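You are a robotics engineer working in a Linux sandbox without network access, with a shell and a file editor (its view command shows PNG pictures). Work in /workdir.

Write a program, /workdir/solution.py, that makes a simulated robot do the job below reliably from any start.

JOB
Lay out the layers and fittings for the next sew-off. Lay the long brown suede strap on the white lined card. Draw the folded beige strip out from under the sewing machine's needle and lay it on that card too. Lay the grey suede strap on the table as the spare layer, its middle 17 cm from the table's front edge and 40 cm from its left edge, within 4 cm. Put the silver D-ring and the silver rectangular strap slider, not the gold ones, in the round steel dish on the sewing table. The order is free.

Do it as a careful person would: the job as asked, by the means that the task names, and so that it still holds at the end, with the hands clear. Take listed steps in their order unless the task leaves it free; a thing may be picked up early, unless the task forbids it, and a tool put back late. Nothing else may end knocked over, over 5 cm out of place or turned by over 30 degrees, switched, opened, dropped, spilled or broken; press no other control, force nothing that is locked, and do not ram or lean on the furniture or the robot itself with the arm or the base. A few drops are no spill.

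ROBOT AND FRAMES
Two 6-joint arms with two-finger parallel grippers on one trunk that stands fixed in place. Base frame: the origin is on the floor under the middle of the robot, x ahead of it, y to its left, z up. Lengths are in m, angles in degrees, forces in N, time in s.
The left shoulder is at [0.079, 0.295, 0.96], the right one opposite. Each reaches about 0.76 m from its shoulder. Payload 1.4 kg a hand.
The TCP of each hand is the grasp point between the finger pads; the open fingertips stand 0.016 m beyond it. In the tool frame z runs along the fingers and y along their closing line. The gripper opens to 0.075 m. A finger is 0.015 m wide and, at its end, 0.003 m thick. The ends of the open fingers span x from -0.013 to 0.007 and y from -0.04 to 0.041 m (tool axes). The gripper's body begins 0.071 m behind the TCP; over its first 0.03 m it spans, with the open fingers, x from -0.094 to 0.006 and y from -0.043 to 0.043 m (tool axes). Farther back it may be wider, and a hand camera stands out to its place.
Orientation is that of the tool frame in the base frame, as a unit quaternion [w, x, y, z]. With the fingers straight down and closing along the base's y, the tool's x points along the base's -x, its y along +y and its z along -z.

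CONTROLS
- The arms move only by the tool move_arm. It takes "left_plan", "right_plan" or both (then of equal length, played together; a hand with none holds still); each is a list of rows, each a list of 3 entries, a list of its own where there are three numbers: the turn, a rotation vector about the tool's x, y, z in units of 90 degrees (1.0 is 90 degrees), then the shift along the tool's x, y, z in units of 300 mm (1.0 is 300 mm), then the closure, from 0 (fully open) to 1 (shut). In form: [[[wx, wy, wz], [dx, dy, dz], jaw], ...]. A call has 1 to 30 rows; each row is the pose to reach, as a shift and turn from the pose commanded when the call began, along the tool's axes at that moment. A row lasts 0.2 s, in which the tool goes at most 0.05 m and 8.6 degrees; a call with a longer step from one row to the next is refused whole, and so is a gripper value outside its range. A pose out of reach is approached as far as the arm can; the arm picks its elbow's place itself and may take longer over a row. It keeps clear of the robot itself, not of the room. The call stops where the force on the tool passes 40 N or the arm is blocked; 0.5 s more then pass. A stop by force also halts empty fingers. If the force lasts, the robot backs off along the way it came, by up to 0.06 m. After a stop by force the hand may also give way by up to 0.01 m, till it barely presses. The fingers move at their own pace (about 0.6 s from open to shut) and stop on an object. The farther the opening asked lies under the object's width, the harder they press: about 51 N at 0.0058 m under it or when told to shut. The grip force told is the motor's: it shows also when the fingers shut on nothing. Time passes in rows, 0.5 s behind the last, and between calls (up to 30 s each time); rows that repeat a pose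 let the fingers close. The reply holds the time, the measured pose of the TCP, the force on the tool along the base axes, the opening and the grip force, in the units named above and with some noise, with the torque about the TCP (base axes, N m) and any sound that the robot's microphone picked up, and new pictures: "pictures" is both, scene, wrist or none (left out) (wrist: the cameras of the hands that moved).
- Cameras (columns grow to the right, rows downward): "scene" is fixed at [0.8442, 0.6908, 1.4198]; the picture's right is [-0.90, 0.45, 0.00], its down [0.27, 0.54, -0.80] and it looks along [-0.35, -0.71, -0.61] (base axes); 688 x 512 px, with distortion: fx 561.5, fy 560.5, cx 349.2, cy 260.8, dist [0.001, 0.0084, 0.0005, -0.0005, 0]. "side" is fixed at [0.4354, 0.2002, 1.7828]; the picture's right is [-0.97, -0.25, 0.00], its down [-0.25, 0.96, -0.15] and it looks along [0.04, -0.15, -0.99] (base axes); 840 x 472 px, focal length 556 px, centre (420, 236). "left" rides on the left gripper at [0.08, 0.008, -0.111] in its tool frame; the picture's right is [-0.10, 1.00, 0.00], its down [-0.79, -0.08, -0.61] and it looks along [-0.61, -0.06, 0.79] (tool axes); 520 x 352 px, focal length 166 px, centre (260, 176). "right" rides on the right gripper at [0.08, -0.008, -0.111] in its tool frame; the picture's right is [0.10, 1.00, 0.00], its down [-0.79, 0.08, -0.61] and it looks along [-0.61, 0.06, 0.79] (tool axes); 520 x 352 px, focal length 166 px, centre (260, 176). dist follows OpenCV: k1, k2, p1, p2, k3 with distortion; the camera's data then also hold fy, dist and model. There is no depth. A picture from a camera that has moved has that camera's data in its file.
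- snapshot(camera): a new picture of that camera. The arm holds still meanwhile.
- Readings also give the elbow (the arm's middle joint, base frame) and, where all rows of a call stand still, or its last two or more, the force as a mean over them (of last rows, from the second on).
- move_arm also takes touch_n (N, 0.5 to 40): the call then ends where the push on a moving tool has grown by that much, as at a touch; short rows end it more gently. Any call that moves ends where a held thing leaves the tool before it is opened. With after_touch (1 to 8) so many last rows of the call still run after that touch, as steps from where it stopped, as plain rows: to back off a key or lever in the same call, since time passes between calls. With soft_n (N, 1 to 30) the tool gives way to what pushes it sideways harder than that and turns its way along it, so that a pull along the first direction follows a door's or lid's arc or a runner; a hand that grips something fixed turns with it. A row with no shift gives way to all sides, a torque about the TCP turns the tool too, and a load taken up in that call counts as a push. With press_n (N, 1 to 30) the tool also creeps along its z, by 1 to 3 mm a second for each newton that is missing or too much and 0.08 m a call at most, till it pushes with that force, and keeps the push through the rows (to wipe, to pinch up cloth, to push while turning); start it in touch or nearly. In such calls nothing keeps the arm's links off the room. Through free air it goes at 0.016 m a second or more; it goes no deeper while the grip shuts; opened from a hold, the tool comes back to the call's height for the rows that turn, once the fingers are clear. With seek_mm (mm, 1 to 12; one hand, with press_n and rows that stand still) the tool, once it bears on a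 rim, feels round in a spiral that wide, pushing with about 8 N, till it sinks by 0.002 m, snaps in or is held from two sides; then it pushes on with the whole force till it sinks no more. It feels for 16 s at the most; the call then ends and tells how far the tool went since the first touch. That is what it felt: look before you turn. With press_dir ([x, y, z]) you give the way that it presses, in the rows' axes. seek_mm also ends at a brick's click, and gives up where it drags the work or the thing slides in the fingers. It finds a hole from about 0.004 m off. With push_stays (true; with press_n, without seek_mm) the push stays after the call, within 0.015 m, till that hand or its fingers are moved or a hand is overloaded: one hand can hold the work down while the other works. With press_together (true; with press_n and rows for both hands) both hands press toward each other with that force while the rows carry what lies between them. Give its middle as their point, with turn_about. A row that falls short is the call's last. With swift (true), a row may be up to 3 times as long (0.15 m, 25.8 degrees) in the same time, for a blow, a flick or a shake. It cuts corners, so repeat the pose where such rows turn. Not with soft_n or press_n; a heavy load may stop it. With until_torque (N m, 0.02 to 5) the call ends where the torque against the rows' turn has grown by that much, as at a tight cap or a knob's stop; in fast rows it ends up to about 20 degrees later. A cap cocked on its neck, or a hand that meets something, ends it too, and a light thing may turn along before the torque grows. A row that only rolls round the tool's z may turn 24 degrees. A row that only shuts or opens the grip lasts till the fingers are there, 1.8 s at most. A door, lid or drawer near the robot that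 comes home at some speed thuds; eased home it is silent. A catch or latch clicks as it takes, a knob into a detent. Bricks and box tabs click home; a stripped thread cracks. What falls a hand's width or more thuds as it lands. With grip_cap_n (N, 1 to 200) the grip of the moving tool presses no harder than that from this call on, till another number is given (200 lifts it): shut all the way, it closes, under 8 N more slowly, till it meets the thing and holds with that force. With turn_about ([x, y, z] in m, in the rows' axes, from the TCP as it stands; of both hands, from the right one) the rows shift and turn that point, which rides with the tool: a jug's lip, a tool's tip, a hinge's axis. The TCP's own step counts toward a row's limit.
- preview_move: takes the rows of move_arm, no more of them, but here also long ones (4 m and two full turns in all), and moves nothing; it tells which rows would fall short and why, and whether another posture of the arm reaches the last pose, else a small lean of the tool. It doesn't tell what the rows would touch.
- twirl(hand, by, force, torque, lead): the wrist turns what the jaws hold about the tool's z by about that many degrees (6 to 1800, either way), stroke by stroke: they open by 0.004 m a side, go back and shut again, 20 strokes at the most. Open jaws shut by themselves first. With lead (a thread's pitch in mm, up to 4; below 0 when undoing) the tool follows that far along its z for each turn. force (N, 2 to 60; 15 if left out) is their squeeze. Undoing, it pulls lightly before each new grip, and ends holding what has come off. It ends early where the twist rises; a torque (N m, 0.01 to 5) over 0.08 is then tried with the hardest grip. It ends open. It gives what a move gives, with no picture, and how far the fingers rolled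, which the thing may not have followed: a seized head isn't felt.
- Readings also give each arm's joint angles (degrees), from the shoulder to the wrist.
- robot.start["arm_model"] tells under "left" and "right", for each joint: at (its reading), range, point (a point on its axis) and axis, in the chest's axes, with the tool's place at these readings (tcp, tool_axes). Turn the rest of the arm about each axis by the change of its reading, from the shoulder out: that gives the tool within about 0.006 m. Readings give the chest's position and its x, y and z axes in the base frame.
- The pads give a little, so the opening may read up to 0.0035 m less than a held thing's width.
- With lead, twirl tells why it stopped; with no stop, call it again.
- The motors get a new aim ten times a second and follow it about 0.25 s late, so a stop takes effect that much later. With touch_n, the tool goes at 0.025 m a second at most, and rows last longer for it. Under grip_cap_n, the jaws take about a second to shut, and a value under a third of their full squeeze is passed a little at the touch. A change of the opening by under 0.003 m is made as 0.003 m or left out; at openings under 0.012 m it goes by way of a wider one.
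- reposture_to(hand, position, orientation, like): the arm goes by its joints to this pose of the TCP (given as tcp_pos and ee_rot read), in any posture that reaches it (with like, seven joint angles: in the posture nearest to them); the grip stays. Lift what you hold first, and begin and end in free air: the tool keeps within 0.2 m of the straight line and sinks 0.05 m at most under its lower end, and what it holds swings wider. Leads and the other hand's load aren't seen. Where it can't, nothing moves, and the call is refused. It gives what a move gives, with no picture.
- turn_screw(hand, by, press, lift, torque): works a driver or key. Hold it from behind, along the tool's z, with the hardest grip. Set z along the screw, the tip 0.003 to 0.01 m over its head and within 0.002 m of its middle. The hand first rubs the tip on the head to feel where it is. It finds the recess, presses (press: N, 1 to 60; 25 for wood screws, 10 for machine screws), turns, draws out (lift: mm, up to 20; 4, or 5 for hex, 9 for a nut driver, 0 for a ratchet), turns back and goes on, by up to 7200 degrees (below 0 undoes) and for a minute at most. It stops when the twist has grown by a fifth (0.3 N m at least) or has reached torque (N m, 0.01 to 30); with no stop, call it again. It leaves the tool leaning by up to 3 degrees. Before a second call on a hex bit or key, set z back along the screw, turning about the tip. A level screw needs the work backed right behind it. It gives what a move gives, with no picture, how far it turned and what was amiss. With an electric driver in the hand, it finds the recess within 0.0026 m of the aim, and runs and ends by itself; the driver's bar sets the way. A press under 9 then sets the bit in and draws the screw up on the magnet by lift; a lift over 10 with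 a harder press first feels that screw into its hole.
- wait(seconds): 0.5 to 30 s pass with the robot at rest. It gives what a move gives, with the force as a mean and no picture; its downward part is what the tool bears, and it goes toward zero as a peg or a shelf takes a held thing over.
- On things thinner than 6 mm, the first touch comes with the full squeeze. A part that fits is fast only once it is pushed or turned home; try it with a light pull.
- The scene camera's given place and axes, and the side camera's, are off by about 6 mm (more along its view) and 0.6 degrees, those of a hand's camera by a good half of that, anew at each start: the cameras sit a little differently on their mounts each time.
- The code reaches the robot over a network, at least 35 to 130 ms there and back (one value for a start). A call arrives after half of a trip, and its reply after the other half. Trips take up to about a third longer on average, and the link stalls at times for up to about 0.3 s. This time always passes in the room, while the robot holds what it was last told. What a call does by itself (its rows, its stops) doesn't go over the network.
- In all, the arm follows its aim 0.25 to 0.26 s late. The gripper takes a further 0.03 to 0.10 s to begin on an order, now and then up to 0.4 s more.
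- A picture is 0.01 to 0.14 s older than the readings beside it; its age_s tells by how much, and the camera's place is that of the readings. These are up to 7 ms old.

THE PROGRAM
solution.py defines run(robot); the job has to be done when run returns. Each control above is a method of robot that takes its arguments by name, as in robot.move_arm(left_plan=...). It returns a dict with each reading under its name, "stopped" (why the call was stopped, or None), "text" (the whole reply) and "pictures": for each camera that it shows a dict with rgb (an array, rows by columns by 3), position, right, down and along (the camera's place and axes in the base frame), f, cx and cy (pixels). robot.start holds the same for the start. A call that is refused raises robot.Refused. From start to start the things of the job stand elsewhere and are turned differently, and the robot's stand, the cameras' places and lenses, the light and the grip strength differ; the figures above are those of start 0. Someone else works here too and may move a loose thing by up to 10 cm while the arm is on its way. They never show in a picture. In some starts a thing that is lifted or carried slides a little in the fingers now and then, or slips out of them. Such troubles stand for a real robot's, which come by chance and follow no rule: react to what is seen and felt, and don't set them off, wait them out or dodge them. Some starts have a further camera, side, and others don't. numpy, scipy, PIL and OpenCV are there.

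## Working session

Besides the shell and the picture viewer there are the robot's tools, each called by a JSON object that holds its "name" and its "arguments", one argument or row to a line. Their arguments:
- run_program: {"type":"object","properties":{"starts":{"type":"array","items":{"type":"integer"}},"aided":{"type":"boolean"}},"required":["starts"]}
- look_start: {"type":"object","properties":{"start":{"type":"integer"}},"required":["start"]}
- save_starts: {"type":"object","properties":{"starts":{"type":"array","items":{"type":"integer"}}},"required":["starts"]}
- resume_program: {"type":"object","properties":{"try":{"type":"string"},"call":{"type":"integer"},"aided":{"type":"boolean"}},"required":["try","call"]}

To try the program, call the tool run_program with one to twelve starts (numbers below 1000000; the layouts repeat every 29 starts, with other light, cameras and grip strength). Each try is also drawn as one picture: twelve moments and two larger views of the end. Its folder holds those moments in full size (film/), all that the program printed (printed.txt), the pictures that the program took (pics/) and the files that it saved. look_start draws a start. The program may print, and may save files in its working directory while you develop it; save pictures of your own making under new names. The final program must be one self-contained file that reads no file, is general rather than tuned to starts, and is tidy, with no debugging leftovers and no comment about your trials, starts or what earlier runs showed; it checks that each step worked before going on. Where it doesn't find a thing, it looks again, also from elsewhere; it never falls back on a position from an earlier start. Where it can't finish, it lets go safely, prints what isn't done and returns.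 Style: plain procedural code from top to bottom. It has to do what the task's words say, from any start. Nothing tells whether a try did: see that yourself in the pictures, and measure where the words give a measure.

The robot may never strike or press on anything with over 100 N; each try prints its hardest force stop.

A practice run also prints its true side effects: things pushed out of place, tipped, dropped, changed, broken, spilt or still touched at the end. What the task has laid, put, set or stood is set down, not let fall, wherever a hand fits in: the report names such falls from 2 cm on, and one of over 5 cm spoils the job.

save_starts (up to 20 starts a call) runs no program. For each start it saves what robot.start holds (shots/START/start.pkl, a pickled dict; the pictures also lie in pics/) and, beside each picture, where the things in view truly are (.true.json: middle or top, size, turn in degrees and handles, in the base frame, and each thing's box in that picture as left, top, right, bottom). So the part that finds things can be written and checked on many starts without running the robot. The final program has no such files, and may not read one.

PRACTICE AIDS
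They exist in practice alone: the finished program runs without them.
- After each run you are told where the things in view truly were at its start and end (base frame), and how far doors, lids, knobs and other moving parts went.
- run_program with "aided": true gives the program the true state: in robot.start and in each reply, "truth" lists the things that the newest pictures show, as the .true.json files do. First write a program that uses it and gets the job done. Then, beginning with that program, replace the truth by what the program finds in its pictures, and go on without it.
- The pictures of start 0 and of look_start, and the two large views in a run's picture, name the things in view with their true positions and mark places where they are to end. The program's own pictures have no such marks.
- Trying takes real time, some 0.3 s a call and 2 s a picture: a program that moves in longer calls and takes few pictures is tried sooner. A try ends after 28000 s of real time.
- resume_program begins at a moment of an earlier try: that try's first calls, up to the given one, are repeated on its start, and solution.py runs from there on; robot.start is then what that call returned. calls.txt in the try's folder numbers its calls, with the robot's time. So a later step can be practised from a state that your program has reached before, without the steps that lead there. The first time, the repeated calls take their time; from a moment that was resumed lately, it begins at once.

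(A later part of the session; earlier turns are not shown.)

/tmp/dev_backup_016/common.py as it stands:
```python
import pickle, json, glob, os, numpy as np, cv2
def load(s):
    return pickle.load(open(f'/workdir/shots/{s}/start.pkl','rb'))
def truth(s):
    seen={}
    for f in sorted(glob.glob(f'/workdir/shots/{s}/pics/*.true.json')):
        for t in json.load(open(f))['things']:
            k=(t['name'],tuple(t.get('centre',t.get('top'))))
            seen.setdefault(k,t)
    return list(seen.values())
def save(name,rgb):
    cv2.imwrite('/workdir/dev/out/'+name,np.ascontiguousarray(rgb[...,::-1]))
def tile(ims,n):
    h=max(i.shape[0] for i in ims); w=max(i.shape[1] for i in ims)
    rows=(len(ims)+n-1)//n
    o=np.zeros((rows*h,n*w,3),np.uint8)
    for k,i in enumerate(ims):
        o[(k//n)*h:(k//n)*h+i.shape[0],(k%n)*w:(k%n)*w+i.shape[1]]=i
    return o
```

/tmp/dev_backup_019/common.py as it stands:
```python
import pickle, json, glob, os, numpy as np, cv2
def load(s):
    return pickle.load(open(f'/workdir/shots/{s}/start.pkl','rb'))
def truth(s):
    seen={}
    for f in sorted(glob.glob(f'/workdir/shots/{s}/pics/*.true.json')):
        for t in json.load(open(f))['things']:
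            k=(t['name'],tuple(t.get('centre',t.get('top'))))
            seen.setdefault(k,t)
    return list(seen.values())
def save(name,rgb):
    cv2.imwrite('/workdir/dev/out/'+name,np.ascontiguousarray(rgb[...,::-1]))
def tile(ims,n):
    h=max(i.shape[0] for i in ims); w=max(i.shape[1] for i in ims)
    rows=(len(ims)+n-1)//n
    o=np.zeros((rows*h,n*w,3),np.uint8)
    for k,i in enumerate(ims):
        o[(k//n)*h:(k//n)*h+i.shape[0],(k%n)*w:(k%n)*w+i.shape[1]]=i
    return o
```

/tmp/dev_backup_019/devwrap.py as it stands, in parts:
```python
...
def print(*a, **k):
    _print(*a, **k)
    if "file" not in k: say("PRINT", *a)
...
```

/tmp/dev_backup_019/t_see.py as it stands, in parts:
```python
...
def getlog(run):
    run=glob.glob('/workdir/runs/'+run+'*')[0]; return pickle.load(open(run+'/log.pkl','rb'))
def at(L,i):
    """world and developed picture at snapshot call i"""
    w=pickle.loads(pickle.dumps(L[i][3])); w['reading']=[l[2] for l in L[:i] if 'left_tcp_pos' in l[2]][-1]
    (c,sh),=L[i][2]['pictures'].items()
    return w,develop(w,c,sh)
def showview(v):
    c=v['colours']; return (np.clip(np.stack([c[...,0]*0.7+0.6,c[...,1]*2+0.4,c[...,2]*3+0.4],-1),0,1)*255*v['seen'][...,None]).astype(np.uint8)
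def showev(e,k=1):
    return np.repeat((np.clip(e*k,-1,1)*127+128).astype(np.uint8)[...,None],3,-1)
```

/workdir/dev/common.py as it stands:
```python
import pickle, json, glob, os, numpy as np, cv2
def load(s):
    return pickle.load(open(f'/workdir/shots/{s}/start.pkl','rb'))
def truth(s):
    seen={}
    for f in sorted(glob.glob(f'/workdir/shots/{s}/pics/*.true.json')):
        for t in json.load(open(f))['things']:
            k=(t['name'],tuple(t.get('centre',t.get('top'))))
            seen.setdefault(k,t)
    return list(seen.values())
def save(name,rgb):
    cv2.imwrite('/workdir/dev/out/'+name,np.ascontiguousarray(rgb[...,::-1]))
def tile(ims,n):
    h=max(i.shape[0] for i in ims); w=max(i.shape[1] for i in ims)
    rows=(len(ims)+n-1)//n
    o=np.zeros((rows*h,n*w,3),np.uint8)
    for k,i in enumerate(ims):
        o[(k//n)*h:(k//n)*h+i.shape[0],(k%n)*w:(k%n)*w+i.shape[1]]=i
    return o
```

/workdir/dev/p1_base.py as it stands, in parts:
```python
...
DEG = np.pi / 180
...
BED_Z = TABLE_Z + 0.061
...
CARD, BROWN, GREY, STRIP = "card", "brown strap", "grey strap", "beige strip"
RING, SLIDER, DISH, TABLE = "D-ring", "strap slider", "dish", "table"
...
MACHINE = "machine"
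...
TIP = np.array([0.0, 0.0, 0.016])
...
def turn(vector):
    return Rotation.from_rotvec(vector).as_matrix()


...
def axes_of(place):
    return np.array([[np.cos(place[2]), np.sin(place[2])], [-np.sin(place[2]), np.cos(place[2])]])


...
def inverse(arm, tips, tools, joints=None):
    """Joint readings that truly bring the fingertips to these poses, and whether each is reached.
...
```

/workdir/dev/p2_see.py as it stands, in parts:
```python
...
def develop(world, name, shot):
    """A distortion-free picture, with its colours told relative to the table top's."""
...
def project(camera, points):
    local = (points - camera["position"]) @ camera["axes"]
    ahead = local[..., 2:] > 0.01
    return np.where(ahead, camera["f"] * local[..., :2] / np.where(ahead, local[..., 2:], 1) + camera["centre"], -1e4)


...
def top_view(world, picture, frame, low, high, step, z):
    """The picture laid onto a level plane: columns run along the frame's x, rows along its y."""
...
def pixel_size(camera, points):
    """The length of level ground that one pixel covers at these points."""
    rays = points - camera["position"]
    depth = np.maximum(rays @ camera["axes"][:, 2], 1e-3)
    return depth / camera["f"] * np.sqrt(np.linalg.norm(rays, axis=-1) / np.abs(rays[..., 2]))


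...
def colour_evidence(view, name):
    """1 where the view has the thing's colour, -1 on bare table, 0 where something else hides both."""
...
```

```bash
cd /workdir/dev; cat > jj.py <<'EOF'
from t_see import *
run=glob.glob('/workdir/runs/'+sys.argv[1]+'*')[0]; L=pickle.load(open(run+'/log.pkl','rb'))
np.set_printoptions(suppress=True,linewidth=200)
for i,(n,k,r,snap) in enumerate(L):
    if int(sys.argv[2])<=i<=int(sys.argv[3]) and n=='move_arm':
        h='left' if 'left_plan' in k else 'right'; rows=k[h+'_plan']
        print(i,h[0],len(rows),np.round(np.array(rows[-1][0])*90),r[h+'_joint angles'],r[h+'_elbow'],r[h+'_moment'], r['time_s'])
        if len(sys.argv)>4: print(r['text'])
EOF
python3 jj.py 023_start198 66 110; python3 jj.py 023_start198 75 75 v; python3 -c "
import pickle
L=pickle.load(open('/workdir/runs/023_start198/log.pkl','rb'));print(L[0][2]['arm_model']['right'])"
```

```text
66 r 2 [0 0 0] [0.0, 45.6, 0.0, 83.5, 42.9, 88.6, 10.9] [0.269, -0.3001, 1.145] [-0.01, -0.04, 0.05] 138.2
67 r 7 [0. 0. 0.] [0.0, 39.4, 0.0, 79.3, 54.3, 88.6, 10.9] [0.2479, -0.3, 1.164] [0.0, -0.04, 0.0] 140.2
68 r 3 [ -1.   5. -10.] [0.3, 49.3, 0.0, 60.1, 66.5, 87.8, 1.5] [0.28, -0.2991, 1.1319] [-0.02, -0.05, -0.07] 141.7
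69 r 2 [0 0 0] [0.3, 49.3, 0.0, 60.1, 66.5, 87.7, 1.5] [0.28, -0.2991, 1.1319] [-0.03, -0.04, -0.03] 142.9
72 r 15 [ 3. -2. 74.] [23.6, 68.3, 0.0, 31.0, 78.6, 92.2, 97.8] [0.3031, -0.194, 1.0583] [0.02, 0.06, 0.02] 149.2
75 r 18 [-11.  -1. -89.] [23.6, 75.9, 0.0, 25.0, 74.6, 90.5, 60.1] [0.313, -0.189, 1.024] [0.0, 0.03, 0.03] 154.6
77 r 2 [0 0 0] [23.6, 75.2, 0.0, 27.6, 73.1, 90.5, 60.0] [0.3119, -0.1899, 1.0278] [-0.02, 0.05, 0.01] 157.7
78 r 2 [ 0.  0. -0.] [23.5, 71.5, 0.0, 27.0, 74.6, 90.5, 60.1] [0.308, -0.192, 1.0441] [0.0, -0.08, 0.03] 158.9
79 r 9 [ -8. -16. -36.] [29.4, 46.8, 0.0, 63.5, 47.5, 97.7, 28.9] [0.245, -0.1959, 1.1411] [0.01, 0.1, -0.03] 161.5
80 r 2 [0 0 0] [29.4, 46.8, 0.0, 63.5, 47.6, 97.7, 28.9] [0.245, -0.1959, 1.1411] [0.03, 0.12, -0.02] 162.5
83 r 11 [-17.  -0. -47.] [26.6, 46.1, 0.0, 66.1, 45.1, 80.4, -21.7] [0.2479, -0.2061, 1.143] [-0.07, 0.04, -0.04] 167.8
86 r 27 [ 23.  10. 129.] [21.3, 58.5, 0.0, 42.2, 74.5, 87.3, 101.5] [0.288, -0.2109, 1.0979] [0.0, 0.08, 0.0] 176.3
89 r 19 [-10.  -2. -94.] [24.6, 69.6, 0.0, 23.3, 74.1, 85.1, 12.5] [0.3032, -0.1891, 1.052] [-0.04, 0.06, -0.02] 183.4
90 r 19 [ -8.   6. -94.] [29.2, 71.9, 0.0, 24.3, 75.1, 84.3, -43.4] [0.2969, -0.1681, 1.0422] [-0.03, -0.03, -0.04] 186.6
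92 r 2 [0 0 0] [29.2, 71.0, 0.0, 26.4, 74.1, 84.3, -43.4] [0.2951, -0.1682, 1.0461] [-0.05, 0.08, 0.0] 189.7
93 r 2 [ 0. -0.  0.] [29.2, 69.4, 0.0, 23.4, 75.6, 84.3, -43.4] [0.293, -0.1699, 1.053] [0.15, -0.25, 0.02] 191.1
94 r 16 [ 16. -11.  71.] [29.5, 46.2, 0.0, 64.5, 47.2, 97.2, 28.7] [0.2429, -0.196, 1.1429] [0.01, 0.04, 0.01] 195.1
95 r 2 [0 0 0] [29.5, 46.2, 0.0, 64.5, 47.2, 97.4, 28.7] [0.2429, -0.196, 1.1429] [0.01, 0.03, 0.03] 196.1
98 r 11 [-17.  -0. -47.] [26.5, 45.3, 0.0, 67.1, 45.0, 80.3, -21.4] [0.246, -0.207, 1.1459] [-0.03, -0.06, -0.06] 201.1
101 r 27 [ 23.  10. 129.] [21.1, 57.5, 0.0, 44.0, 74.2, 86.9, 101.7] [0.2861, -0.2119, 1.1019] [0.05, -0.01, 0.02] 209.2
104 r 19 [-10.  -2. -93.] [24.4, 69.1, 0.0, 23.7, 74.9, 84.7, 12.7] [0.3032, -0.1898, 1.054] [-0.01, 0.04, -0.05] 216.1
105 r 19 [ -7.   6. -94.] [24.3, 71.4, 0.0, 23.7, 75.6, 84.4, 11.7] [0.306, -0.189, 1.0441] [-0.1, 0.07, -0.03] 217.2
107 r 2 [0 0 0] [24.4, 71.2, 0.0, 23.4, 75.5, 84.4, 11.7] [0.306, -0.189, 1.045] [-0.02, 0.07, -0.02] 220.3
108 r 5 [  7. -15.  12.] [29.3, 47.1, 0.0, 64.1, 48.0, 97.6, 28.3] [0.2462, -0.1959, 1.1399] [-0.05, 0.09, 0.07] 222.0
109 r 2 [0 0 0] [29.3, 47.0, 0.0, 64.1, 47.4, 97.6, 28.3] [0.2462, -0.1959, 1.1399] [-0.01, 0.09, 0.05] 223.0
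75 r 18 [-11.  -1. -89.] [23.6, 75.9, 0.0, 25.0, 74.6, 90.5, 60.1] [0.313, -0.189, 1.024] [0.0, 0.03, 0.03] 154.6
time_s: 154.6
left_tcp_pos: [0.2963, 0.4658, 1.0133]
left_ee_rot: [0.052, -0.301, 0.952, 0.019]
left_force: [-0.2, -1.0, -1.1]
left_moment: [0.0, 0.0, -0.01]
left_finger_gap: 0.0749
left_finger_force: 0.0
left_joint angles: [-34.9, 7.8, 0.0, 87.9, 77.9, 90.3, 0.2]
left_elbow: [0.1059, 0.3322, 1.2221]
right_tcp_pos: [0.5263, -0.0563, 0.7958]
right_ee_rot: [0.032, 0.313, 0.949, 0.023]
right_force: [-6.7, -3.2, -2.6]
right_moment: [0.0, 0.03, 0.03]
right_finger_gap: 0.0749
right_finger_force: 0.0
right_joint angles: [23.6, 75.9, 0.0, 25.0, 74.6, 90.5, 60.1]
right_elbow: [0.313, -0.189, 1.024]
right joints allow a turn about the tool's z of: [50.0, 0.0]
chest position: [0.0001, 0.0002, 0.96]
chest axes: [[1.0, 0.0, 0.0], [0.0, 1.0, 0.0], [0.0, 0.0, 1.0]]
stops so far: 1, the hardest at 40 N
stopped in row 10 (right hand): the force on the tool passed its limit at 40 N (the readings are from after the stop); the commanded pose is now the measured one
{'at': [31.23, 15.92, 0.0, 83.18, 80.29, 89.59, 31.18], 'range': [[-148.0, 173.0], [-88.0, 118.0], [0.0, 0.0], [2.0, 175.0], [-88.0, 88.0], [2.0, 178.0], [-118.0, 118.0]], 'point': [[0.06, -0.3, -0.0409], [0.0771, -0.2896, 0.0], [0.0771, -0.2896, 0.0], [0.139, -0.2521, 0.2539], [0.354, -0.1217, 0.2744], [0.3885, -0.1009, 0.2008], [0.3549, -0.1209, 0.1651]], 'axis': [[0.0, 0.0, 1.0], [-0.5185, 0.8551, 0.0], [0.0, 0.0, 0.0], [-0.5185, 0.8551, 0.0], [-0.5185, 0.8551, 0.0], [-0.8551, -0.5184, -0.0106], [0.0053, 0.0116, -0.9999]], 'slides': [False, False, False, False, False, False, False], 'tcp': [0.3116, -0.1194, 0.0338], 'tool_axes': [[-1.0, -0.0009, -0.0054], [-0.001, 0.9999, 0.0116], [0.0053, 0.0116, -0.9999]]}
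```

View /workdir/runs/023_start198/film.png

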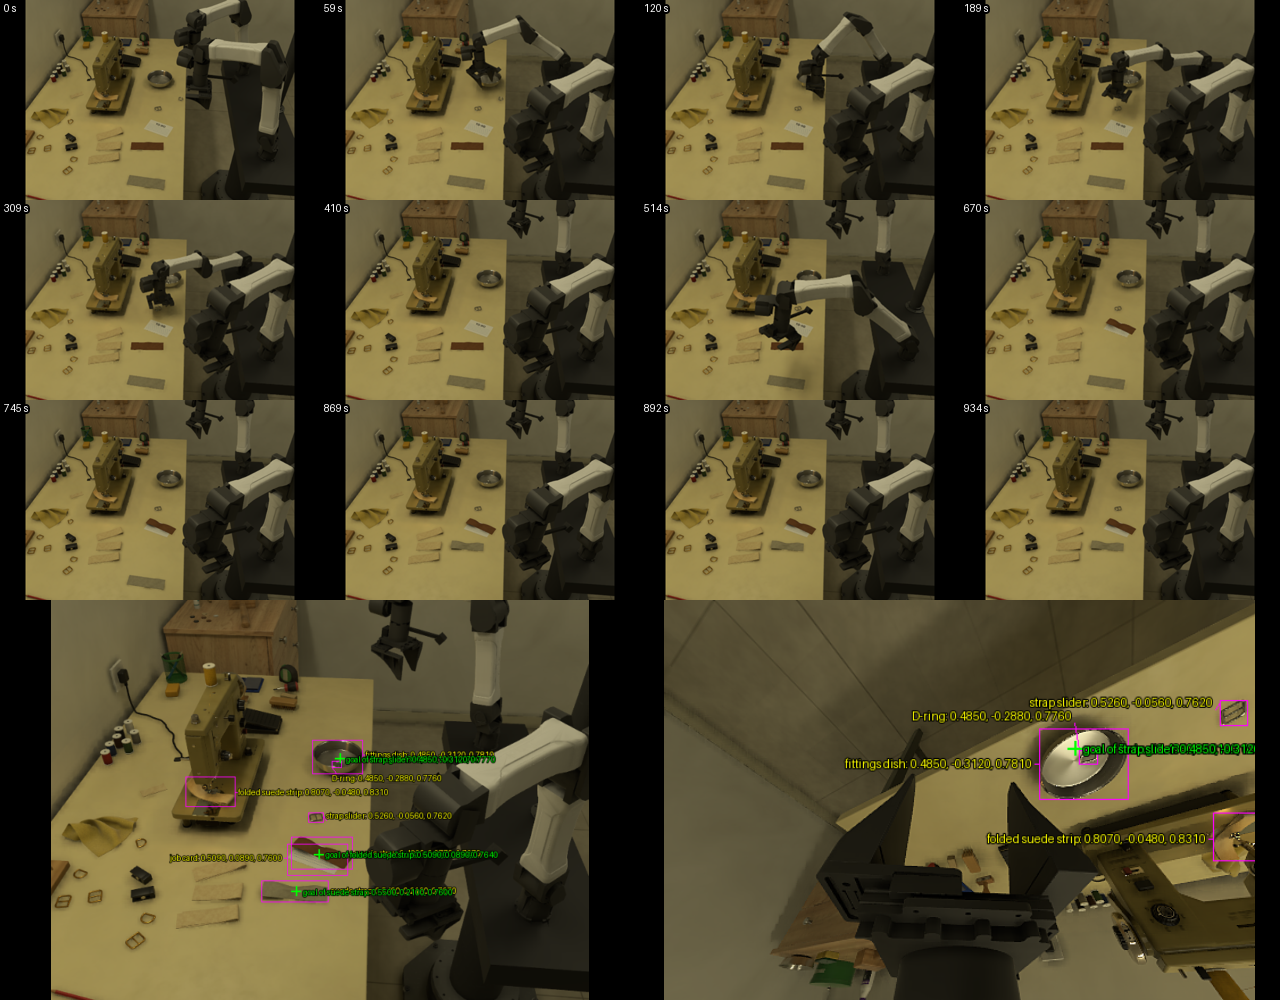

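```bash
cd /workdir/dev; cat t_see.py; cat t_end7.py; ls ../runs | tr '\n' ' '
```

```text
import sys,time
sys.path.insert(0,'/workdir/dev')
from common import *
from geo import tabletf
for _f in ('p1_base.py','p2_see.py','p3_cal.py','p4_move.py','p5_plan.py','p6_job.py'): exec(compile(open('/workdir/dev/'+_f).read(),_f,'exec'))
def say(*a): pass
def mkworld(d,s=None):
    w={'reading':d,'arms':{h:read_arm(d,h) for h in HANDS},'camera errors':{'scene':np.zeros(6),'side':np.zeros(6)}}
    if s is not None:
        T=tabletf(s); o=T([-0.01,0.76,0]); v=T([1,0,0])-T([0,0,0]); w['table']=np.array([o[0],o[1],np.arctan2(v[1],v[0])])
    return w
def places(s):
    T=tabletf(s); o={}
    for t in truth(s):
        n={'job card':CARD,'D-ring':RING,'strap slider':SLIDER,'fittings dish':DISH}.get(t['name'])
        if n: o[n]=np.array([*t['centre'][:2],t['yaw']*DEG])
        if t['name']=='suede strap':
            c=np.array(t['own_corners']); v=c[2]-c[1]
            o[BROWN if np.linalg.norm(T([0.16,0.36,0.76])-t['centre'])<0.03 else GREY]=np.array([*t['centre'][:2],np.arctan2(v[1],v[0])])
    return o
if __name__=='__main__':
  for s in range(int(sys.argv[1]),int(sys.argv[2])):
    d=load(s); w=mkworld(d,s); tr=places(s)
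    for cam in sys.argv[3:]:
        t0=time.time(); p=develop(w,cam,d['pictures'][cam])
        f={n:find_sheet(w,p,n) for n in (CARD,BROWN,GREY)}; f[DISH]=find_dish(w,p); f.update(find_fittings(w,p))
        out=[]
        for n in (CARD,BROWN,GREY,DISH,RING,SLIDER):
            if n not in f: out.append('   --------   '); continue
            e=f[n]['place']-tr[n]; dd=np.linalg.norm(e[:2])*1000
            out.append('%.2f%s%3d/%3d'%(f[n]['score'],'!!' if dd>45 else '  ',dd,0 if n==DISH else wrap(e[2],2*np.pi if n==RING else np.pi)/DEG))
        print('%2d %5s'%(s,cam),' |'.join(out),'%.1f'%(time.time()-t0))
def getlog(run):
    run=glob.glob('/workdir/runs/'+run+'*')[0]; return pickle.load(open(run+'/log.pkl','rb'))
def at(L,i):
    """world and developed picture at snapshot call i"""
    w=pickle.loads(pickle.dumps(L[i][3])); w['reading']=[l[2] for l in L[:i] if 'left_tcp_pos' in l[2]][-1]
    (c,sh),=L[i][2]['pictures'].items()
    return w,develop(w,c,sh)
def showview(v):
    c=v['colours']; return (np.clip(np.stack([c[...,0]*0.7+0.6,c[...,1]*2+0.4,c[...,2]*3+0.4],-1),0,1)*255*v['seen'][...,None]).astype(np.uint8)
def showev(e,k=1):
    return np.repeat((np.clip(e*k,-1,1)*127+128).astype(np.uint8)[...,None],3,-1)
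from t_see import *
import multiprocessing as mp
def one(run):
    cv2.setNumThreads(1)
    L=pickle.load(open(run+'/log.pkl','rb')); idx=[k for k,l in enumerate(L) if l[0]=='snapshot']
    n=[j for j,i in enumerate(idx) if 'offcuts' in L[i][3]][0]
    w,_=at(L,idx[n]); w.pop(MACHINE,0); w0=dict(w); w0['reading']=L[0][2]
    P=[develop(w0,c,s) for c,s in L[0][2]['pictures'].items()]+[at(L,i)[1] for i in idx[:n]]
    P2=[p for p in P if p['name']!='side']
    o=[]
    for Q in (P,P2,[p for p in P if p['name'] in HANDS]):
        f=find_strip_end(w,Q); o.append('%s %.2f'%((to_local(w[TABLE],f['place'])*1000).round().astype(int)-[356,-660],f['score']))
    return run[14:]+' '+' | '.join(o)
if __name__=='__main__':
    for o in mp.Pool(2).map(one,sorted(sum([glob.glob('/workdir/runs/'+a+'*') for a in sys.argv[1:]],[]))): print(o)
003_start0 004_start1 004_start10 004_start3 005_start0 006_start3 007_start9 008_start29 008_start32 009_start33 009_start35 009_start36 009_start39 009_start46 010_start46 011_start60 011_start62 011_start64 011_start65 011_start71 011_start75 012_start75 013_start75 014_start104 014_start89 014_start91 014_start92 014_start93 014_start94 015_start104 016_start120 016_start123 016_start124 016_start126 016_start128 016_start132 016_start133 016_start135 016_start142 016_start144 017_start142 018_start142 019_start147 019_start149 019_start152 019_start155 019_start158 019_start159 019_start162 019_start166 019_start171 019_start173 020_start158 021_start158 022_start149 023_start174 023_start178 023_start180 023_start183 023_start187 023_start191 023_start193 023_start198 
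```

```bash
cd /workdir/dev; cat > fstat.py <<'EOF'
import pickle,glob,numpy as np,sys
np.set_printoptions(suppress=True,linewidth=200,precision=1)
for run in sorted(glob.glob('/workdir/runs/*')):
    n=int(run.split('/')[-1][:3])
    if n<int(sys.argv[1]): continue
    try: L=pickle.load(open(run+'/log.pkl','rb'))
    except: continue
    E=[];F=[];stops=[]
    for i,(nm,k,r,snap) in enumerate(L):
        if nm=='move_arm':
            h='left' if 'left_plan' in k else 'right'
            E.append(r[h+'_joint angles'][3]);F.append(np.linalg.norm(r[h+'_force']))
            if r['stopped']: stops.append((i,r[h+'_joint angles'][3]))
    E=np.array(E);F=np.array(F)
    if not len(E): continue
    def q(m): return '%4.1f/%4.1f(%3d)'%(np.median(F[m]),F[m].max(),m.sum()) if m.any() else ' '*14
    print(run.split('/')[-1].ljust(14),'minE %5.1f'%E.min(),q(E<20),q((E>=20)&(E<30)),q((E>=30)&(E<45)),q(E>=45),stops[:3])
EOF
python3 fstat.py 8
```

```text
008_start29    minE  33.8                                6.5/16.0( 15)  5.9/16.0(149) []
008_start32    minE  16.7  2.4/ 2.8(  4)  5.1/ 5.1(  1)  5.7/11.4(  8)  4.6/12.7(148) []
009_start33    minE  17.8  3.8/ 6.7(  6)  7.2/11.8(  9)  6.2/14.3( 65)  5.7/15.1( 87) []
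009_start35    minE  30.8                                5.4/14.5( 16)  4.3/15.2(152) []
009_start36    minE  22.1                 3.6/ 8.5(  3)  7.2/15.3( 15)  3.2/24.6(158) []
009_start39    minE  37.6                               11.0/11.0(  1)  4.6/12.6(163) []
009_start46    minE  16.3  2.6/ 8.4(  3)  5.9/13.8( 19)  8.2/16.2( 55)  5.3/14.9(171) []
010_start46    minE  16.8  3.5/ 5.2(  5)  8.4/ 8.4(  1)  2.2/ 4.0(  2)  7.7/10.7(  7) []
011_start60    minE  22.3                 6.5/12.1(  9)  6.7/15.6( 43)  4.8/13.9(185) []
011_start62    minE  20.8                 9.6/ 9.8(  4)  6.3/16.5( 52)  5.0/13.6(105) []
011_start64    minE  20.0                 7.9/11.3( 13)  7.3/28.9( 63)  4.4/25.6(384) []
011_start65    minE  18.8  3.0/ 4.5(  2)  4.8/10.9(  6)  9.1/14.9( 11)  3.1/17.3(134) []
011_start71    minE  23.3                 3.8/12.2(  6)  5.0/15.0( 19)  4.2/14.9(141) []
011_start75    minE  18.5  1.6/ 1.6(  1)  5.5/13.3( 26)  6.7/16.9( 66)  5.5/15.2(211) []
012_start75    minE  30.0                                2.9/ 8.4( 11)  5.1/ 5.2(  3) []
013_start75    minE  29.6                 5.3/ 5.3(  1)  3.4/14.0( 10)  5.6/11.6( 20) []
014_start104   minE  20.4                 6.8/15.8( 29)  7.2/16.2( 32)  5.3/15.4(131) []
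014_start89    minE  27.0                 5.6/14.7(  8)  5.3/16.3( 27)  4.2/13.9(127) []
014_start91    minE  18.4  5.0/ 5.9(  4)  6.8/12.0( 10)  5.5/15.4( 52)  4.4/13.3( 99) []
014_start92    minE  52.6                                               3.8/12.3(163) []
014_start93    minE  21.1                 6.9/11.1(  4)  6.3/13.6( 21)  3.3/13.5(142) []
014_start94    minE  20.1                 5.0/ 8.5(  8)  8.2/11.9( 11)  2.7/12.1(144) []
015_start104   minE  26.2                 1.8/ 5.5(  4)  8.2/ 8.5(  3)  6.4/12.3(  5) [(12, 82.9)]
016_start120   minE  22.7                 6.0/13.7( 17)  6.5/16.5( 62)  4.5/14.7( 83) []
016_start123   minE  17.9  6.0/ 6.0(  1)  8.4/10.5(  6)  9.1/13.3(  9)  3.0/16.2(147) []
016_start124   minE  31.4                                5.2/15.9( 14)  3.8/12.3(160) []
016_start126   minE  28.4                 4.7/ 4.7(  1)  2.8/ 9.8(  6)  4.4/14.3(228) []
016_start128   minE  22.0                 1.7/ 1.7(  1)  5.2/15.2( 32)  4.4/12.9(134) []
016_start132   minE  19.6  5.4/ 5.4(  1)  6.1/ 6.1(  1)  7.2/17.5( 21)  4.5/13.4(142) []
016_start133   minE  18.4  2.2/ 3.2(  2)  5.5/14.7( 18)  6.8/15.5( 40)  4.8/13.5(128) []
016_start135   minE  35.2                                6.6/12.4( 17)  3.5/13.6(158) []
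016_start142   minE  21.6                 7.9/14.0( 22)  7.6/16.1( 82)  4.1/13.4(216) []
016_start144   minE  26.6                 4.8/ 5.5(  2)  4.7/13.1( 13)  4.1/12.0(190) []
017_start142   minE  28.5                10.6/10.6(  1)  6.9/14.6( 13)  4.1/13.1( 26) []
018_start142   minE  32.4                                6.3/15.5( 16)  5.2/16.1( 30) []
019_start147   minE  25.0                 3.6/ 6.6(  3)  5.6/16.4( 38)  5.8/14.8(133) []
019_start149   minE  23.8                 4.7/11.9( 15)  7.6/17.9( 91)  5.2/16.1(131) []
019_start152   minE  17.7  2.8/ 5.1(  4)  5.7/12.8(  8)  9.4/14.2(  4)  3.1/13.5(162) []
019_start155   minE  49.0                                               4.0/12.1(173) []
019_start158   minE  22.4                 5.5/10.5( 10)  7.9/16.0( 33)  5.0/16.2(144) []
019_start159   minE  22.8                 8.4/15.0( 17)  6.0/15.3( 64)  4.9/15.0(165) []
019_start162   minE  21.4                 5.7/12.4(  9)  6.9/16.9( 74)  5.2/16.3(101) []
019_start166   minE  17.6  2.3/ 2.3(  1)                 5.1/16.6( 48)  5.0/15.3(120) []
019_start171   minE  28.2                 4.3/13.3(  3)  5.9/15.4( 26)  3.6/12.4(142) []
019_start173   minE  37.9                                6.4/14.2( 22)  4.1/16.3(147) []
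020_start158   minE  17.5  3.3/ 5.9(  6)  4.3/15.8(  8)                 5.6/14.2( 31) []
021_start158   minE  13.9  5.5/ 8.1( 11)  5.3/ 6.0(  3)  8.0/11.1(  7)  6.3/14.1( 25) []
022_start149   minE  16.2  6.1/ 7.1(  3)  8.4/13.0( 11)  9.0/15.2(  2)  5.2/10.5( 29) []
023_start174   minE  31.7                                5.2/11.4( 19)  4.3/12.9(154) []
023_start178   minE  15.8  4.2/12.4( 11)  7.0/11.8( 15)  5.4/17.6( 45)  5.3/15.6(107) []
023_start180   minE  24.8                 8.7/13.4(  7)  5.5/14.8( 26)  4.0/13.9(142) []
023_start183   minE  29.6                 1.4/ 1.4(  1)  4.6/ 7.4(  8)  3.6/12.1(177) [(47, 96.9)]
023_start187   minE  15.0  4.7/ 6.5(  9)  7.2/10.2(  4)  5.1/17.4( 24)  5.1/15.4(145) []
023_start191   minE  22.6                 7.5/15.5( 29)  4.6/15.9( 38)  4.9/13.9( 97) []
023_start193   minE  25.6                 6.2/ 8.0(  7)  7.3/16.0(  9)  4.1/15.8(189) []
023_start198   minE  16.9  3.5/ 4.9(  2)  7.9/50.6( 25)  6.6/14.8( 62)  4.7/16.8(198) [(75, 25.0), (90, 24.3), (105, 23.7)]
```

```bash
cd /workdir/dev; cat > cj.py <<'EOF'
# commanded joints for rows of a call that follows a snapshot
from t_see import *
np.set_printoptions(suppress=True,linewidth=200,precision=1)
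L=getlog(sys.argv[1]); c=int(sys.argv[2])
i=max(j for j in range(c) if L[j][3] is not None)
w=L[i][3]
for j in range(i+1,c+1):
    n,k,r,_=L[j]
    if n!='move_arm': continue
    h='left' if 'left_plan' in k else 'right'; rows=k[h+'_plan']
    tcp,tool=w['command'][h]
    arm=dict(w['arms'][h]); arm['joint error']=np.zeros(6); arm['shift']=np.zeros(3); arm['range']=arm['range']+np.radians([[0,0],[0,0],[-11,0],[0,0],[0,0],[0,0]])
    T=np.array([tool@turn(np.array(x[0])*90*DEG) for x in rows]); P=np.array([tcp+tool@np.array(x[1])*0.3 for x in rows])
    w['command'][h]=(P[-1],T[-1])
    if j==c:
        q,ok=inverse(arm,P+T@TIP,T)
        print('before',[l[2] for l in L[:j] if 'left_tcp_pos' in l[2]][-1][h+'_joint angles'])
        for a,b,p in zip(q,ok,P): print(a/DEG,b,p*1000)
        print('after',r[h+'_joint angles'],r[h+'_tcp_pos'], 'err',w['arms'][h]['joint error']/DEG,w['arms'][h]['shift']*1000)
EOF
python3 cj.py 023_start198 75; python3 cj.py 023_start198 105; python3 calls.py 023_start198 104 156 | cut -c1-220
```

```text
before [23.6, 68.2, 0.0, 31.1, 78.5, 92.2, 97.8]
[23.6 68.2 31.  78.6 92.2 97.8] True [532.8 -52.6 836.4]
[23.6 69.2 29.1 79.4 92.1 95.8] True [532.7 -52.7 836. ]
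[23.5 71.1 25.3 81.1 91.9 92.4] True [532.7 -52.7 835.8]
[23.4 73.3 21.1 82.8 91.7 87.8] True [532.8 -52.6 835.5]
[23.4 73.7 20.5 82.2 91.4 82.2] True [532.3 -52.7 835.1]
[23.4 74.  20.  81.4 91.  75.8] True [531.9 -52.7 834.6]
[23.4 74.1 19.9 80.3 90.6 68.8] True [531.4 -52.8 834. ]
[23.6 74.2 19.9 79.2 90.2 61.4] True [530.9 -52.8 833.4]
[23.8 74.2 19.8 78.1 89.8 53.8] True [530.4 -52.8 832.7]
[24.1 74.3 19.8 77.1 89.3 46.4] True [530.  -52.8 832. ]
[24.4 74.3 19.8 76.2 89.  39.1] True [529.6 -52.7 831.3]
[24.8 74.4 19.8 75.5 88.6 32.4] True [529.3 -52.6 830.6]
[25.2 74.4 19.8 75.  88.3 26.3] True [529.  -52.5 830. ]
[25.5 74.5 19.8 74.6 88.  21.1] True [528.8 -52.4 829.5]
[25.8 74.5 19.8 74.3 87.8 16.9] True [528.7 -52.2 829.1]
[26.  74.5 19.8 74.1 87.6 13.8] True [528.6 -52.1 828.8]
[26.1 74.5 19.8 74.  87.5 11.9] True [528.6 -52.1 828.6]
[26.1 74.5 19.8 74.  87.5 11.2] True [528.6 -52.  828.6]
after [23.6, 75.9, 0.0, 25.0, 74.6, 90.5, 60.1] [0.5263, -0.0563, 0.7958] err [ 1.9  2.1 -0.5  1.8  2.5  0.9] [11.4 -7.3 10.1]
before [24.4, 69.1, 0.0, 23.7, 74.9, 84.7, 12.7]
[24.8 71.6 19.7 76.7 84.7 11.7] True [526.  -58.3 855.4]
[24.9 71.6 19.7 76.7 84.7 10. ] True [526.  -58.1 855. ]
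[25.1 71.6 19.7 76.5 84.6  7. ] True [525.9 -57.9 854.3]
[25.5 71.7 19.8 76.4 84.5  3.1] True [525.9 -57.6 853.4]
[25.9 71.8 19.7 76.3 84.4 -1.8] True [526.  -57.2 852.3]
[26.4 71.9 19.7 76.3 84.3 -7.6] True [526.  -56.7 851. ]
[ 26.9  72.   19.8  76.3  84.2 -14. ] True [526.1 -56.2 849.5]
[ 27.5  72.2  19.7  76.5  84.1 -20.9] True [526.3 -55.5 848. ]
[ 28.   72.3  19.8  76.9  83.9 -28.2] True [526.5 -54.8 846.4]
[ 28.6  72.5  19.8  77.4  83.7 -35.5] True [526.8 -54.  844.8]
[ 29.   72.7  19.8  78.   83.6 -42.9] True [527.  -53.2 843.2]
[ 29.4  72.8  19.9  78.7  83.4 -50. ] True [527.3 -52.5 841.7]
[ 29.8  72.9  19.9  79.5  83.2 -56.6] True [527.6 -51.7 841.3]
[ 30.   72.9  19.9  80.3  83.1 -62.6] True [527.9 -51.1 841.3]
[ 30.2  72.9  19.9  81.   82.9 -67.8] True [528.1 -50.5 841.3]
[ 30.3  72.8  20.1  81.6  82.8 -72. ] True [528.2 -50.1 841.3]
[ 30.4  72.4  20.9  81.6  82.7 -75.1] True [528.3 -49.8 841.3]
[ 30.4  72.1  21.9  81.2  82.7 -76.8] True [528.4 -49.6 840. ]
[ 30.4  71.9  23.1  80.2  82.7 -76.8] True [528.5 -49.6 836.3]
after [24.3, 71.4, 0.0, 23.7, 75.6, 84.4, 11.7] [0.5196, -0.0645, 0.8397] err [ 1.9  2.1 -0.5  1.8  2.5  0.9] [11.4 -7.3 10.1]
104 r 19 cmd [ -2.4   6.2 -12.4] got [ -1.9   2.4 -16.3] tip [525.7 -61.1 836.9] F [-2.0, -1.8, -2.7] gap 0.0749 0.0 {} 
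105 r 19 cmd [  2.7   8.8 -19.1] got [ -6.2  -3.6 -19.6] tip [517.9 -65.8 817.3] F [6.0, 2.5, -1.2] gap 0.0749 0.1 {} stopped in row 3 (right hand): the force on the tool passed its limit 
107 r 2 cmd [0. 0. 0.] got [1.5 1.  2.8] tip [519.4 -64.  820.3] F [6.7, 3.4, -0.1] gap 0.0749 0.0 {'grip_cap_n': 200} 
108 r 5 cmd [-12.6  14.8  25.8] got [-13.1  13.3  25. ] tip [512.8 -52.5 845.8] F [11.2, 6.6, 1.0] gap 0.0749 0.1 {} 
109 r 2 cmd [0. 0. 0.] got [1.8 1.3 0.9] tip [515.3 -51.  847.1] F [10.7, 6.4, -0.4] gap 0.0749 0.0 {'grip_cap_n': 200} 
112 r 10 cmd [  7.3 -14.8   0.6] got [  6.9 -12.2   3.8] tip [519.7 -59.2 850.5] F [2.4, 1.9, -0.5] gap 0.0749 0.1 {} 
115 r 27 cmd [14.9 -2.   2.1] got [13.3 -2.6  1.9] tip [529.  -64.9 849.1] F [-1.1, -1.0, -1.9] gap 0.0749 0.1 {} 
118 r 19 cmd [ -1.7   7.9 -12.7] got [ -9.5  -1.4 -34.1] tip [519.2 -65.9 817.9] F [-8.1, -3.5, -3.0] gap 0.0749 0.0 {} stopped in row 19 (right hand): the force on the tool passed its limit
120 r 2 cmd [0. 0. 0.] got [2.1 0.8 2.9] tip [521.3 -64.9 820.4] F [0.1, -0.3, 0.1] gap 0.0749 0.0 {'grip_cap_n': 200} 
121 r 4 cmd [-12.5  15.3  25.5] got [-17.   12.1  14. ] tip [509.7 -55.5 835.2] F [12.0, 7.3, 0.6] gap 0.0749 0.0 {} 
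122 r 2 cmd [0. 0. 0.] got [ 3.8  2.5 11.2] tip [514.6 -52.6 846.6] F [8.1, 3.0, 1.0] gap 0.0749 0.0 {'grip_cap_n': 200} 
125 r 10 cmd [  7.2 -14.8   0.5] got [  3.1 -13.9  -5.5] tip [514.3 -62.3 840.1] F [1.9, 2.0, -0.3] gap 0.0749 0.1 {} 
128 r 27 cmd [14.9 -2.   1.7] got [18.5 -1.8 11.3] tip [530.1 -66.8 849.3] F [7.0, 2.8, 0.9] gap 0.0749 0.0 {} 
131 r 19 cmd [ -3.5   6.7 -13.3] got [ -9.1   1.7 -46.6] tip [519.6 -65.  804.1] F [7.4, 2.4, -2.1] gap 0.0749 0.1 {} stopped in row 16 (right hand): the force on the tool passed its limit
133 r 2 cmd [0. 0. 0.] got [-3.1 -4.  -3.2] tip [516.  -68.9 801.3] F [9.4, 4.0, -2.0] gap 0.0749 0.1 {'grip_cap_n': 200} 
134 r 2 cmd [-3.6 -3.7 16.5] got [ 9.8  2.8 20.1] tip [527.7 -65.3 821.5] F [-27.2, -11.6, -7.1] gap 0.0749 0.1 {} 
135 r 4 cmd [-13.3  16.   21.5] got [-22.5   9.6   3. ] tip [510.4 -57.9 825.9] F [10.0, 5.1, 0.1] gap 0.0749 0.1 {} 
136 r 2 cmd [0. 0. 0.] got [ 2.9  1.6 -0.6] tip [513.2 -55.9 824.9] F [10.8, 5.2, 0.7] gap 0.0749 0.1 {'grip_cap_n': 200} 
139 r 11 cmd [  7.6 -14.6   0.7] got [  6.2 -12.3   3. ] tip [517.  -64.1 827.9] F [7.3, 3.6, -2.2] gap 0.0749 0.1 {} 
142 r 27 cmd [15.  -1.6  1.9] got [16.2 -1.1  4.2] tip [530.2 -68.6 829.4] F [2.6, 0.5, -0.8] gap 0.0749 0.2 {} 
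145 r 19 cmd [ -0.2   7.6 -23. ] got [ -2.8   2.8 -27.3] tip [527.3 -64.7 804. ] F [9.0, 4.2, -1.8] gap 0.0749 0.0 {} 
146 r 19 cmd [ 0.1 11.2 -8.6] got [ 5.2 13.8  1.7] tip [530.7 -53.  806.9] F [4.9, 2.0, 0.2] gap 0.0749 0.0 {} 
147 r 2 cmd [-5.7  1.7  7.8] got [ 0.9  5.7 16.5] tip [532.2 -46.4 823.2] F [-9.1, -6.0, -0.4] gap 0.0749 0.1 {} 
148 r 2 cmd [-5.7 -4.2 -9.2] got [ -0.6  -1.2 -53.1] tip [529.7 -49.1 770.1] F [-30.2, -17.3, -3.2] gap 0.0749 0.1 {} stopped in row 2 (right hand): the force on the tool passed its limit 
150 r 2 cmd [0. 0. 0.] got [-4.4 -2.6 -5.9] tip [524.7 -52.2 764.6] F [-43.8, -24.8, -4.9] gap 0.0749 0.0 {'grip_cap_n': 200} 
151 r 2 cmd [-4.7 -2.5 14.3] got [ 0.6 -0.1 -6.1] tip [525.7 -52.7 758.7] F [-4.3, -2.3, -1.3] gap 0.0749 0.0 {} stopped in row 2 (right hand): the force on the tool passed its limit 
152 r 24 cmd [-23.   0.  86.] got [ 8.2  5.3 18.3] tip [534.6 -46.2 776.3] F [6.5, 2.6, 0.1] gap 0.0749 0.0 {} stopped in row 6 (right hand): the force on the tool passed its limit 
153 r 13 cmd [-24.  -20.   68.3] got [ 5.2  1.6 27.6] tip [540.7 -43.9 802.6] F [-1.5, -1.3, 0.1] gap 0.0749 0.0 {} stopped in row 5 (right hand): the force on the tool passed its limit 
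154 r 19 cmd [ -9.3 -13.8  20.2] got [-10.2  -4.7 -26.9] tip [529.3 -49.7 777.2] F [3.5, 1.8, -2.9] gap 0.0749 0.1 {} stopped in row 4 (right hand): the force on the tool passed its limit 
155 r 23 cmd [-17.5  56.1  63.6] got [-17.6  52.2  70.9] tip [522.4   3.4 848. ] F [2.9, 3.2, 0.1] gap 0.0749 0.1 {} 
156 r 2 cmd [0. 0. 0.] got [0.  0.1 0.1] tip [522.4   3.4 848. ] F [2.5, 2.3, -0.9] gap 0.0749 0.0 {'grip_cap_n': 200} 
```

```bash
cd /workdir/dev; python3 t_end7.py 023 019; cat > t_end8.py <<'EOF'
from t_see import *
L=getlog(sys.argv[1]); idx=[k for k,l in enumerate(L) if l[0]=='snapshot']
n=[j for j,i in enumerate(idx) if 'offcuts' in L[i][3]][0]
w,_=at(L,idx[n]); w.pop(MACHINE,0); w0=dict(w); w0['reading']=L[0][2]
S=[(c,s) for c,s in L[0][2]['pictures'].items()]+[list(L[i][2]['pictures'].items())[0] for i in idx[:n]]
P=[develop(w0,c,s) for c,s in L[0][2]['pictures'].items()]+[at(L,i)[1] for i in idx[:n]]
if len(sys.argv)>2:
    I=[int(a) for a in sys.argv[2].split(',')]; P=[at(L,i)[1] for i in I]; S=[list(L[i][2]['pictures'].items())[0] for i in I]
T=[]
for (c,s),p in zip(S,P):
    v=top_view(w,p,w[TABLE],(0.28,-0.74),(0.48,-0.58),0.001,BED_Z+0.0075)
    rays=v['camera']['position']-v['points']; back,left=np.moveaxis(rays[...,:2]@axes_of(w[TABLE]).T/rays[...,2:],-1,0)
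    wt=v['seen']*(back<np.maximum(0.03,0.9*left))/(1+4*back**2)*np.minimum(1,0.002/pixel_size(v['camera'],v['points']))**2
    if wt[80,76]<0.003: continue
    px=project(v['camera'],v['points']).astype(np.float32)
    rgb=cv2.remap(np.asarray(s['rgb']),px,None,cv2.INTER_CUBIC); rgb=np.clip(rgb*1.4,0,255).astype(np.uint8)
    e=showev(colour_evidence(v,STRIP)); sv=showview(v)
    t=np.vstack([rgb,sv,e]).copy(); t[:,76]=(0,255,255); cv2.putText(t,'%s %.2f'%(c,wt[80,76]),(2,12),0,0.45,(255,0,0)); T.append(t)
    print(c,wt[80,76].round(2),back[80,76].round(2),left[80,76].round(2),v['colours'][75:85,82:92].mean((0,1)).round(3),v['colours'][75:85,58:68].mean((0,1)).round(3))
cv2.imwrite('out/a.png',np.hstack(T)[...,::-1])
EOF
python3 t_end8.py 023_start198
```

```text
019_start147 [ 6 -4] 0.86 | [ 6 -6] 0.83 | [ 6 -2] 0.65
019_start149 [ 6 -4] 0.85 | [ 6 -4] 0.85 | [6 0] 0.68
019_start152 [ 4 -2] 0.48 | [4 0] 0.84 | [0 2] 0.67
019_start155 [ 6 -6] 0.85 | [ 6 -6] 0.82 | [-2 -8] 0.57
019_start158 [ 6 -6] 0.65 | [ 8 -6] 0.66 | [ 8 -6] 0.66
019_start159 [ 6 -4] 0.74 | [ 6 -4] 0.77 | [ 4 -6] 0.50
019_start162 [ 6 -4] 0.86 | [ 6 -4] 0.91 | [ 6 -2] 0.62
019_start166 [ 6 -6] 0.81 | [ 2 -8] 0.63 | [ 2 -8] 0.63
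019_start171 [ 6 -4] 0.67 | [ 6 -4] 0.71 | [ 2 -4] 0.50
019_start173 [ 6 -6] 0.65 | [ 6 -4] 0.82 | [ 8 -6] 0.66
023_start174 [ 6 -4] 0.82 | [ 6 -6] 0.82 | [ 0 -4] 0.53
023_start178 [ 8 -4] 0.88 | [ 8 -6] 0.86 | [ 8 -2] 0.63
023_start180 [ 8 -2] 0.44 | [ 8 -2] 0.77 | [-2 -4] 0.56
023_start183 [ 6 -4] 0.45 | [ 6 -4] 0.79 | [4 0] 0.60
023_start187 [ 8 -2] 0.77 | [ 8 -2] 0.81 | [ 8 -2] 0.63
023_start191 [ 8 -4] 0.90 | [ 8 -4] 0.90 | [ 8 -2] 0.62
023_start193 [4 2] 0.87 | [4 0] 0.86 | [4 2] 0.63
023_start198 [-18  -2] 0.38 | [ 6 -4] 0.77 | [ 2 -2] 0.54
scene 0.37 -0.38 1.24 [-0.075 -0.118  0.091] [-0.402 -0.278  0.063]
side 0.75 -0.26 -0.12 [-0.013 -0.135  0.087] [-0.124  0.044  0.021]
left 0.02 -1.73 1.93 [-0.439 -0.135  0.074] [-0.52  -0.28   0.076]
left 0.01 -2.24 0.68 [-0.504 -0.199  0.088] [-0.494 -0.238  0.076]
right 0.03 -1.64 -1.5 [-0.302 -0.156  0.079] [-0.293 -0.257  0.072]
right 0.04 -2.32 -0.57 [ 0.026 -0.196  0.104] [-0.741 -0.211  0.087]
right 0.03 -1.76 -0.49 [-0.147 -0.129  0.08 ] [-0.545 -0.421  0.133]
scene 0.37 -0.38 1.24 [-0.059 -0.106  0.09 ] [-0.403 -0.281  0.072]
side 0.75 -0.26 -0.12 [-0.009 -0.134  0.089] [-0.122  0.041  0.026]
```

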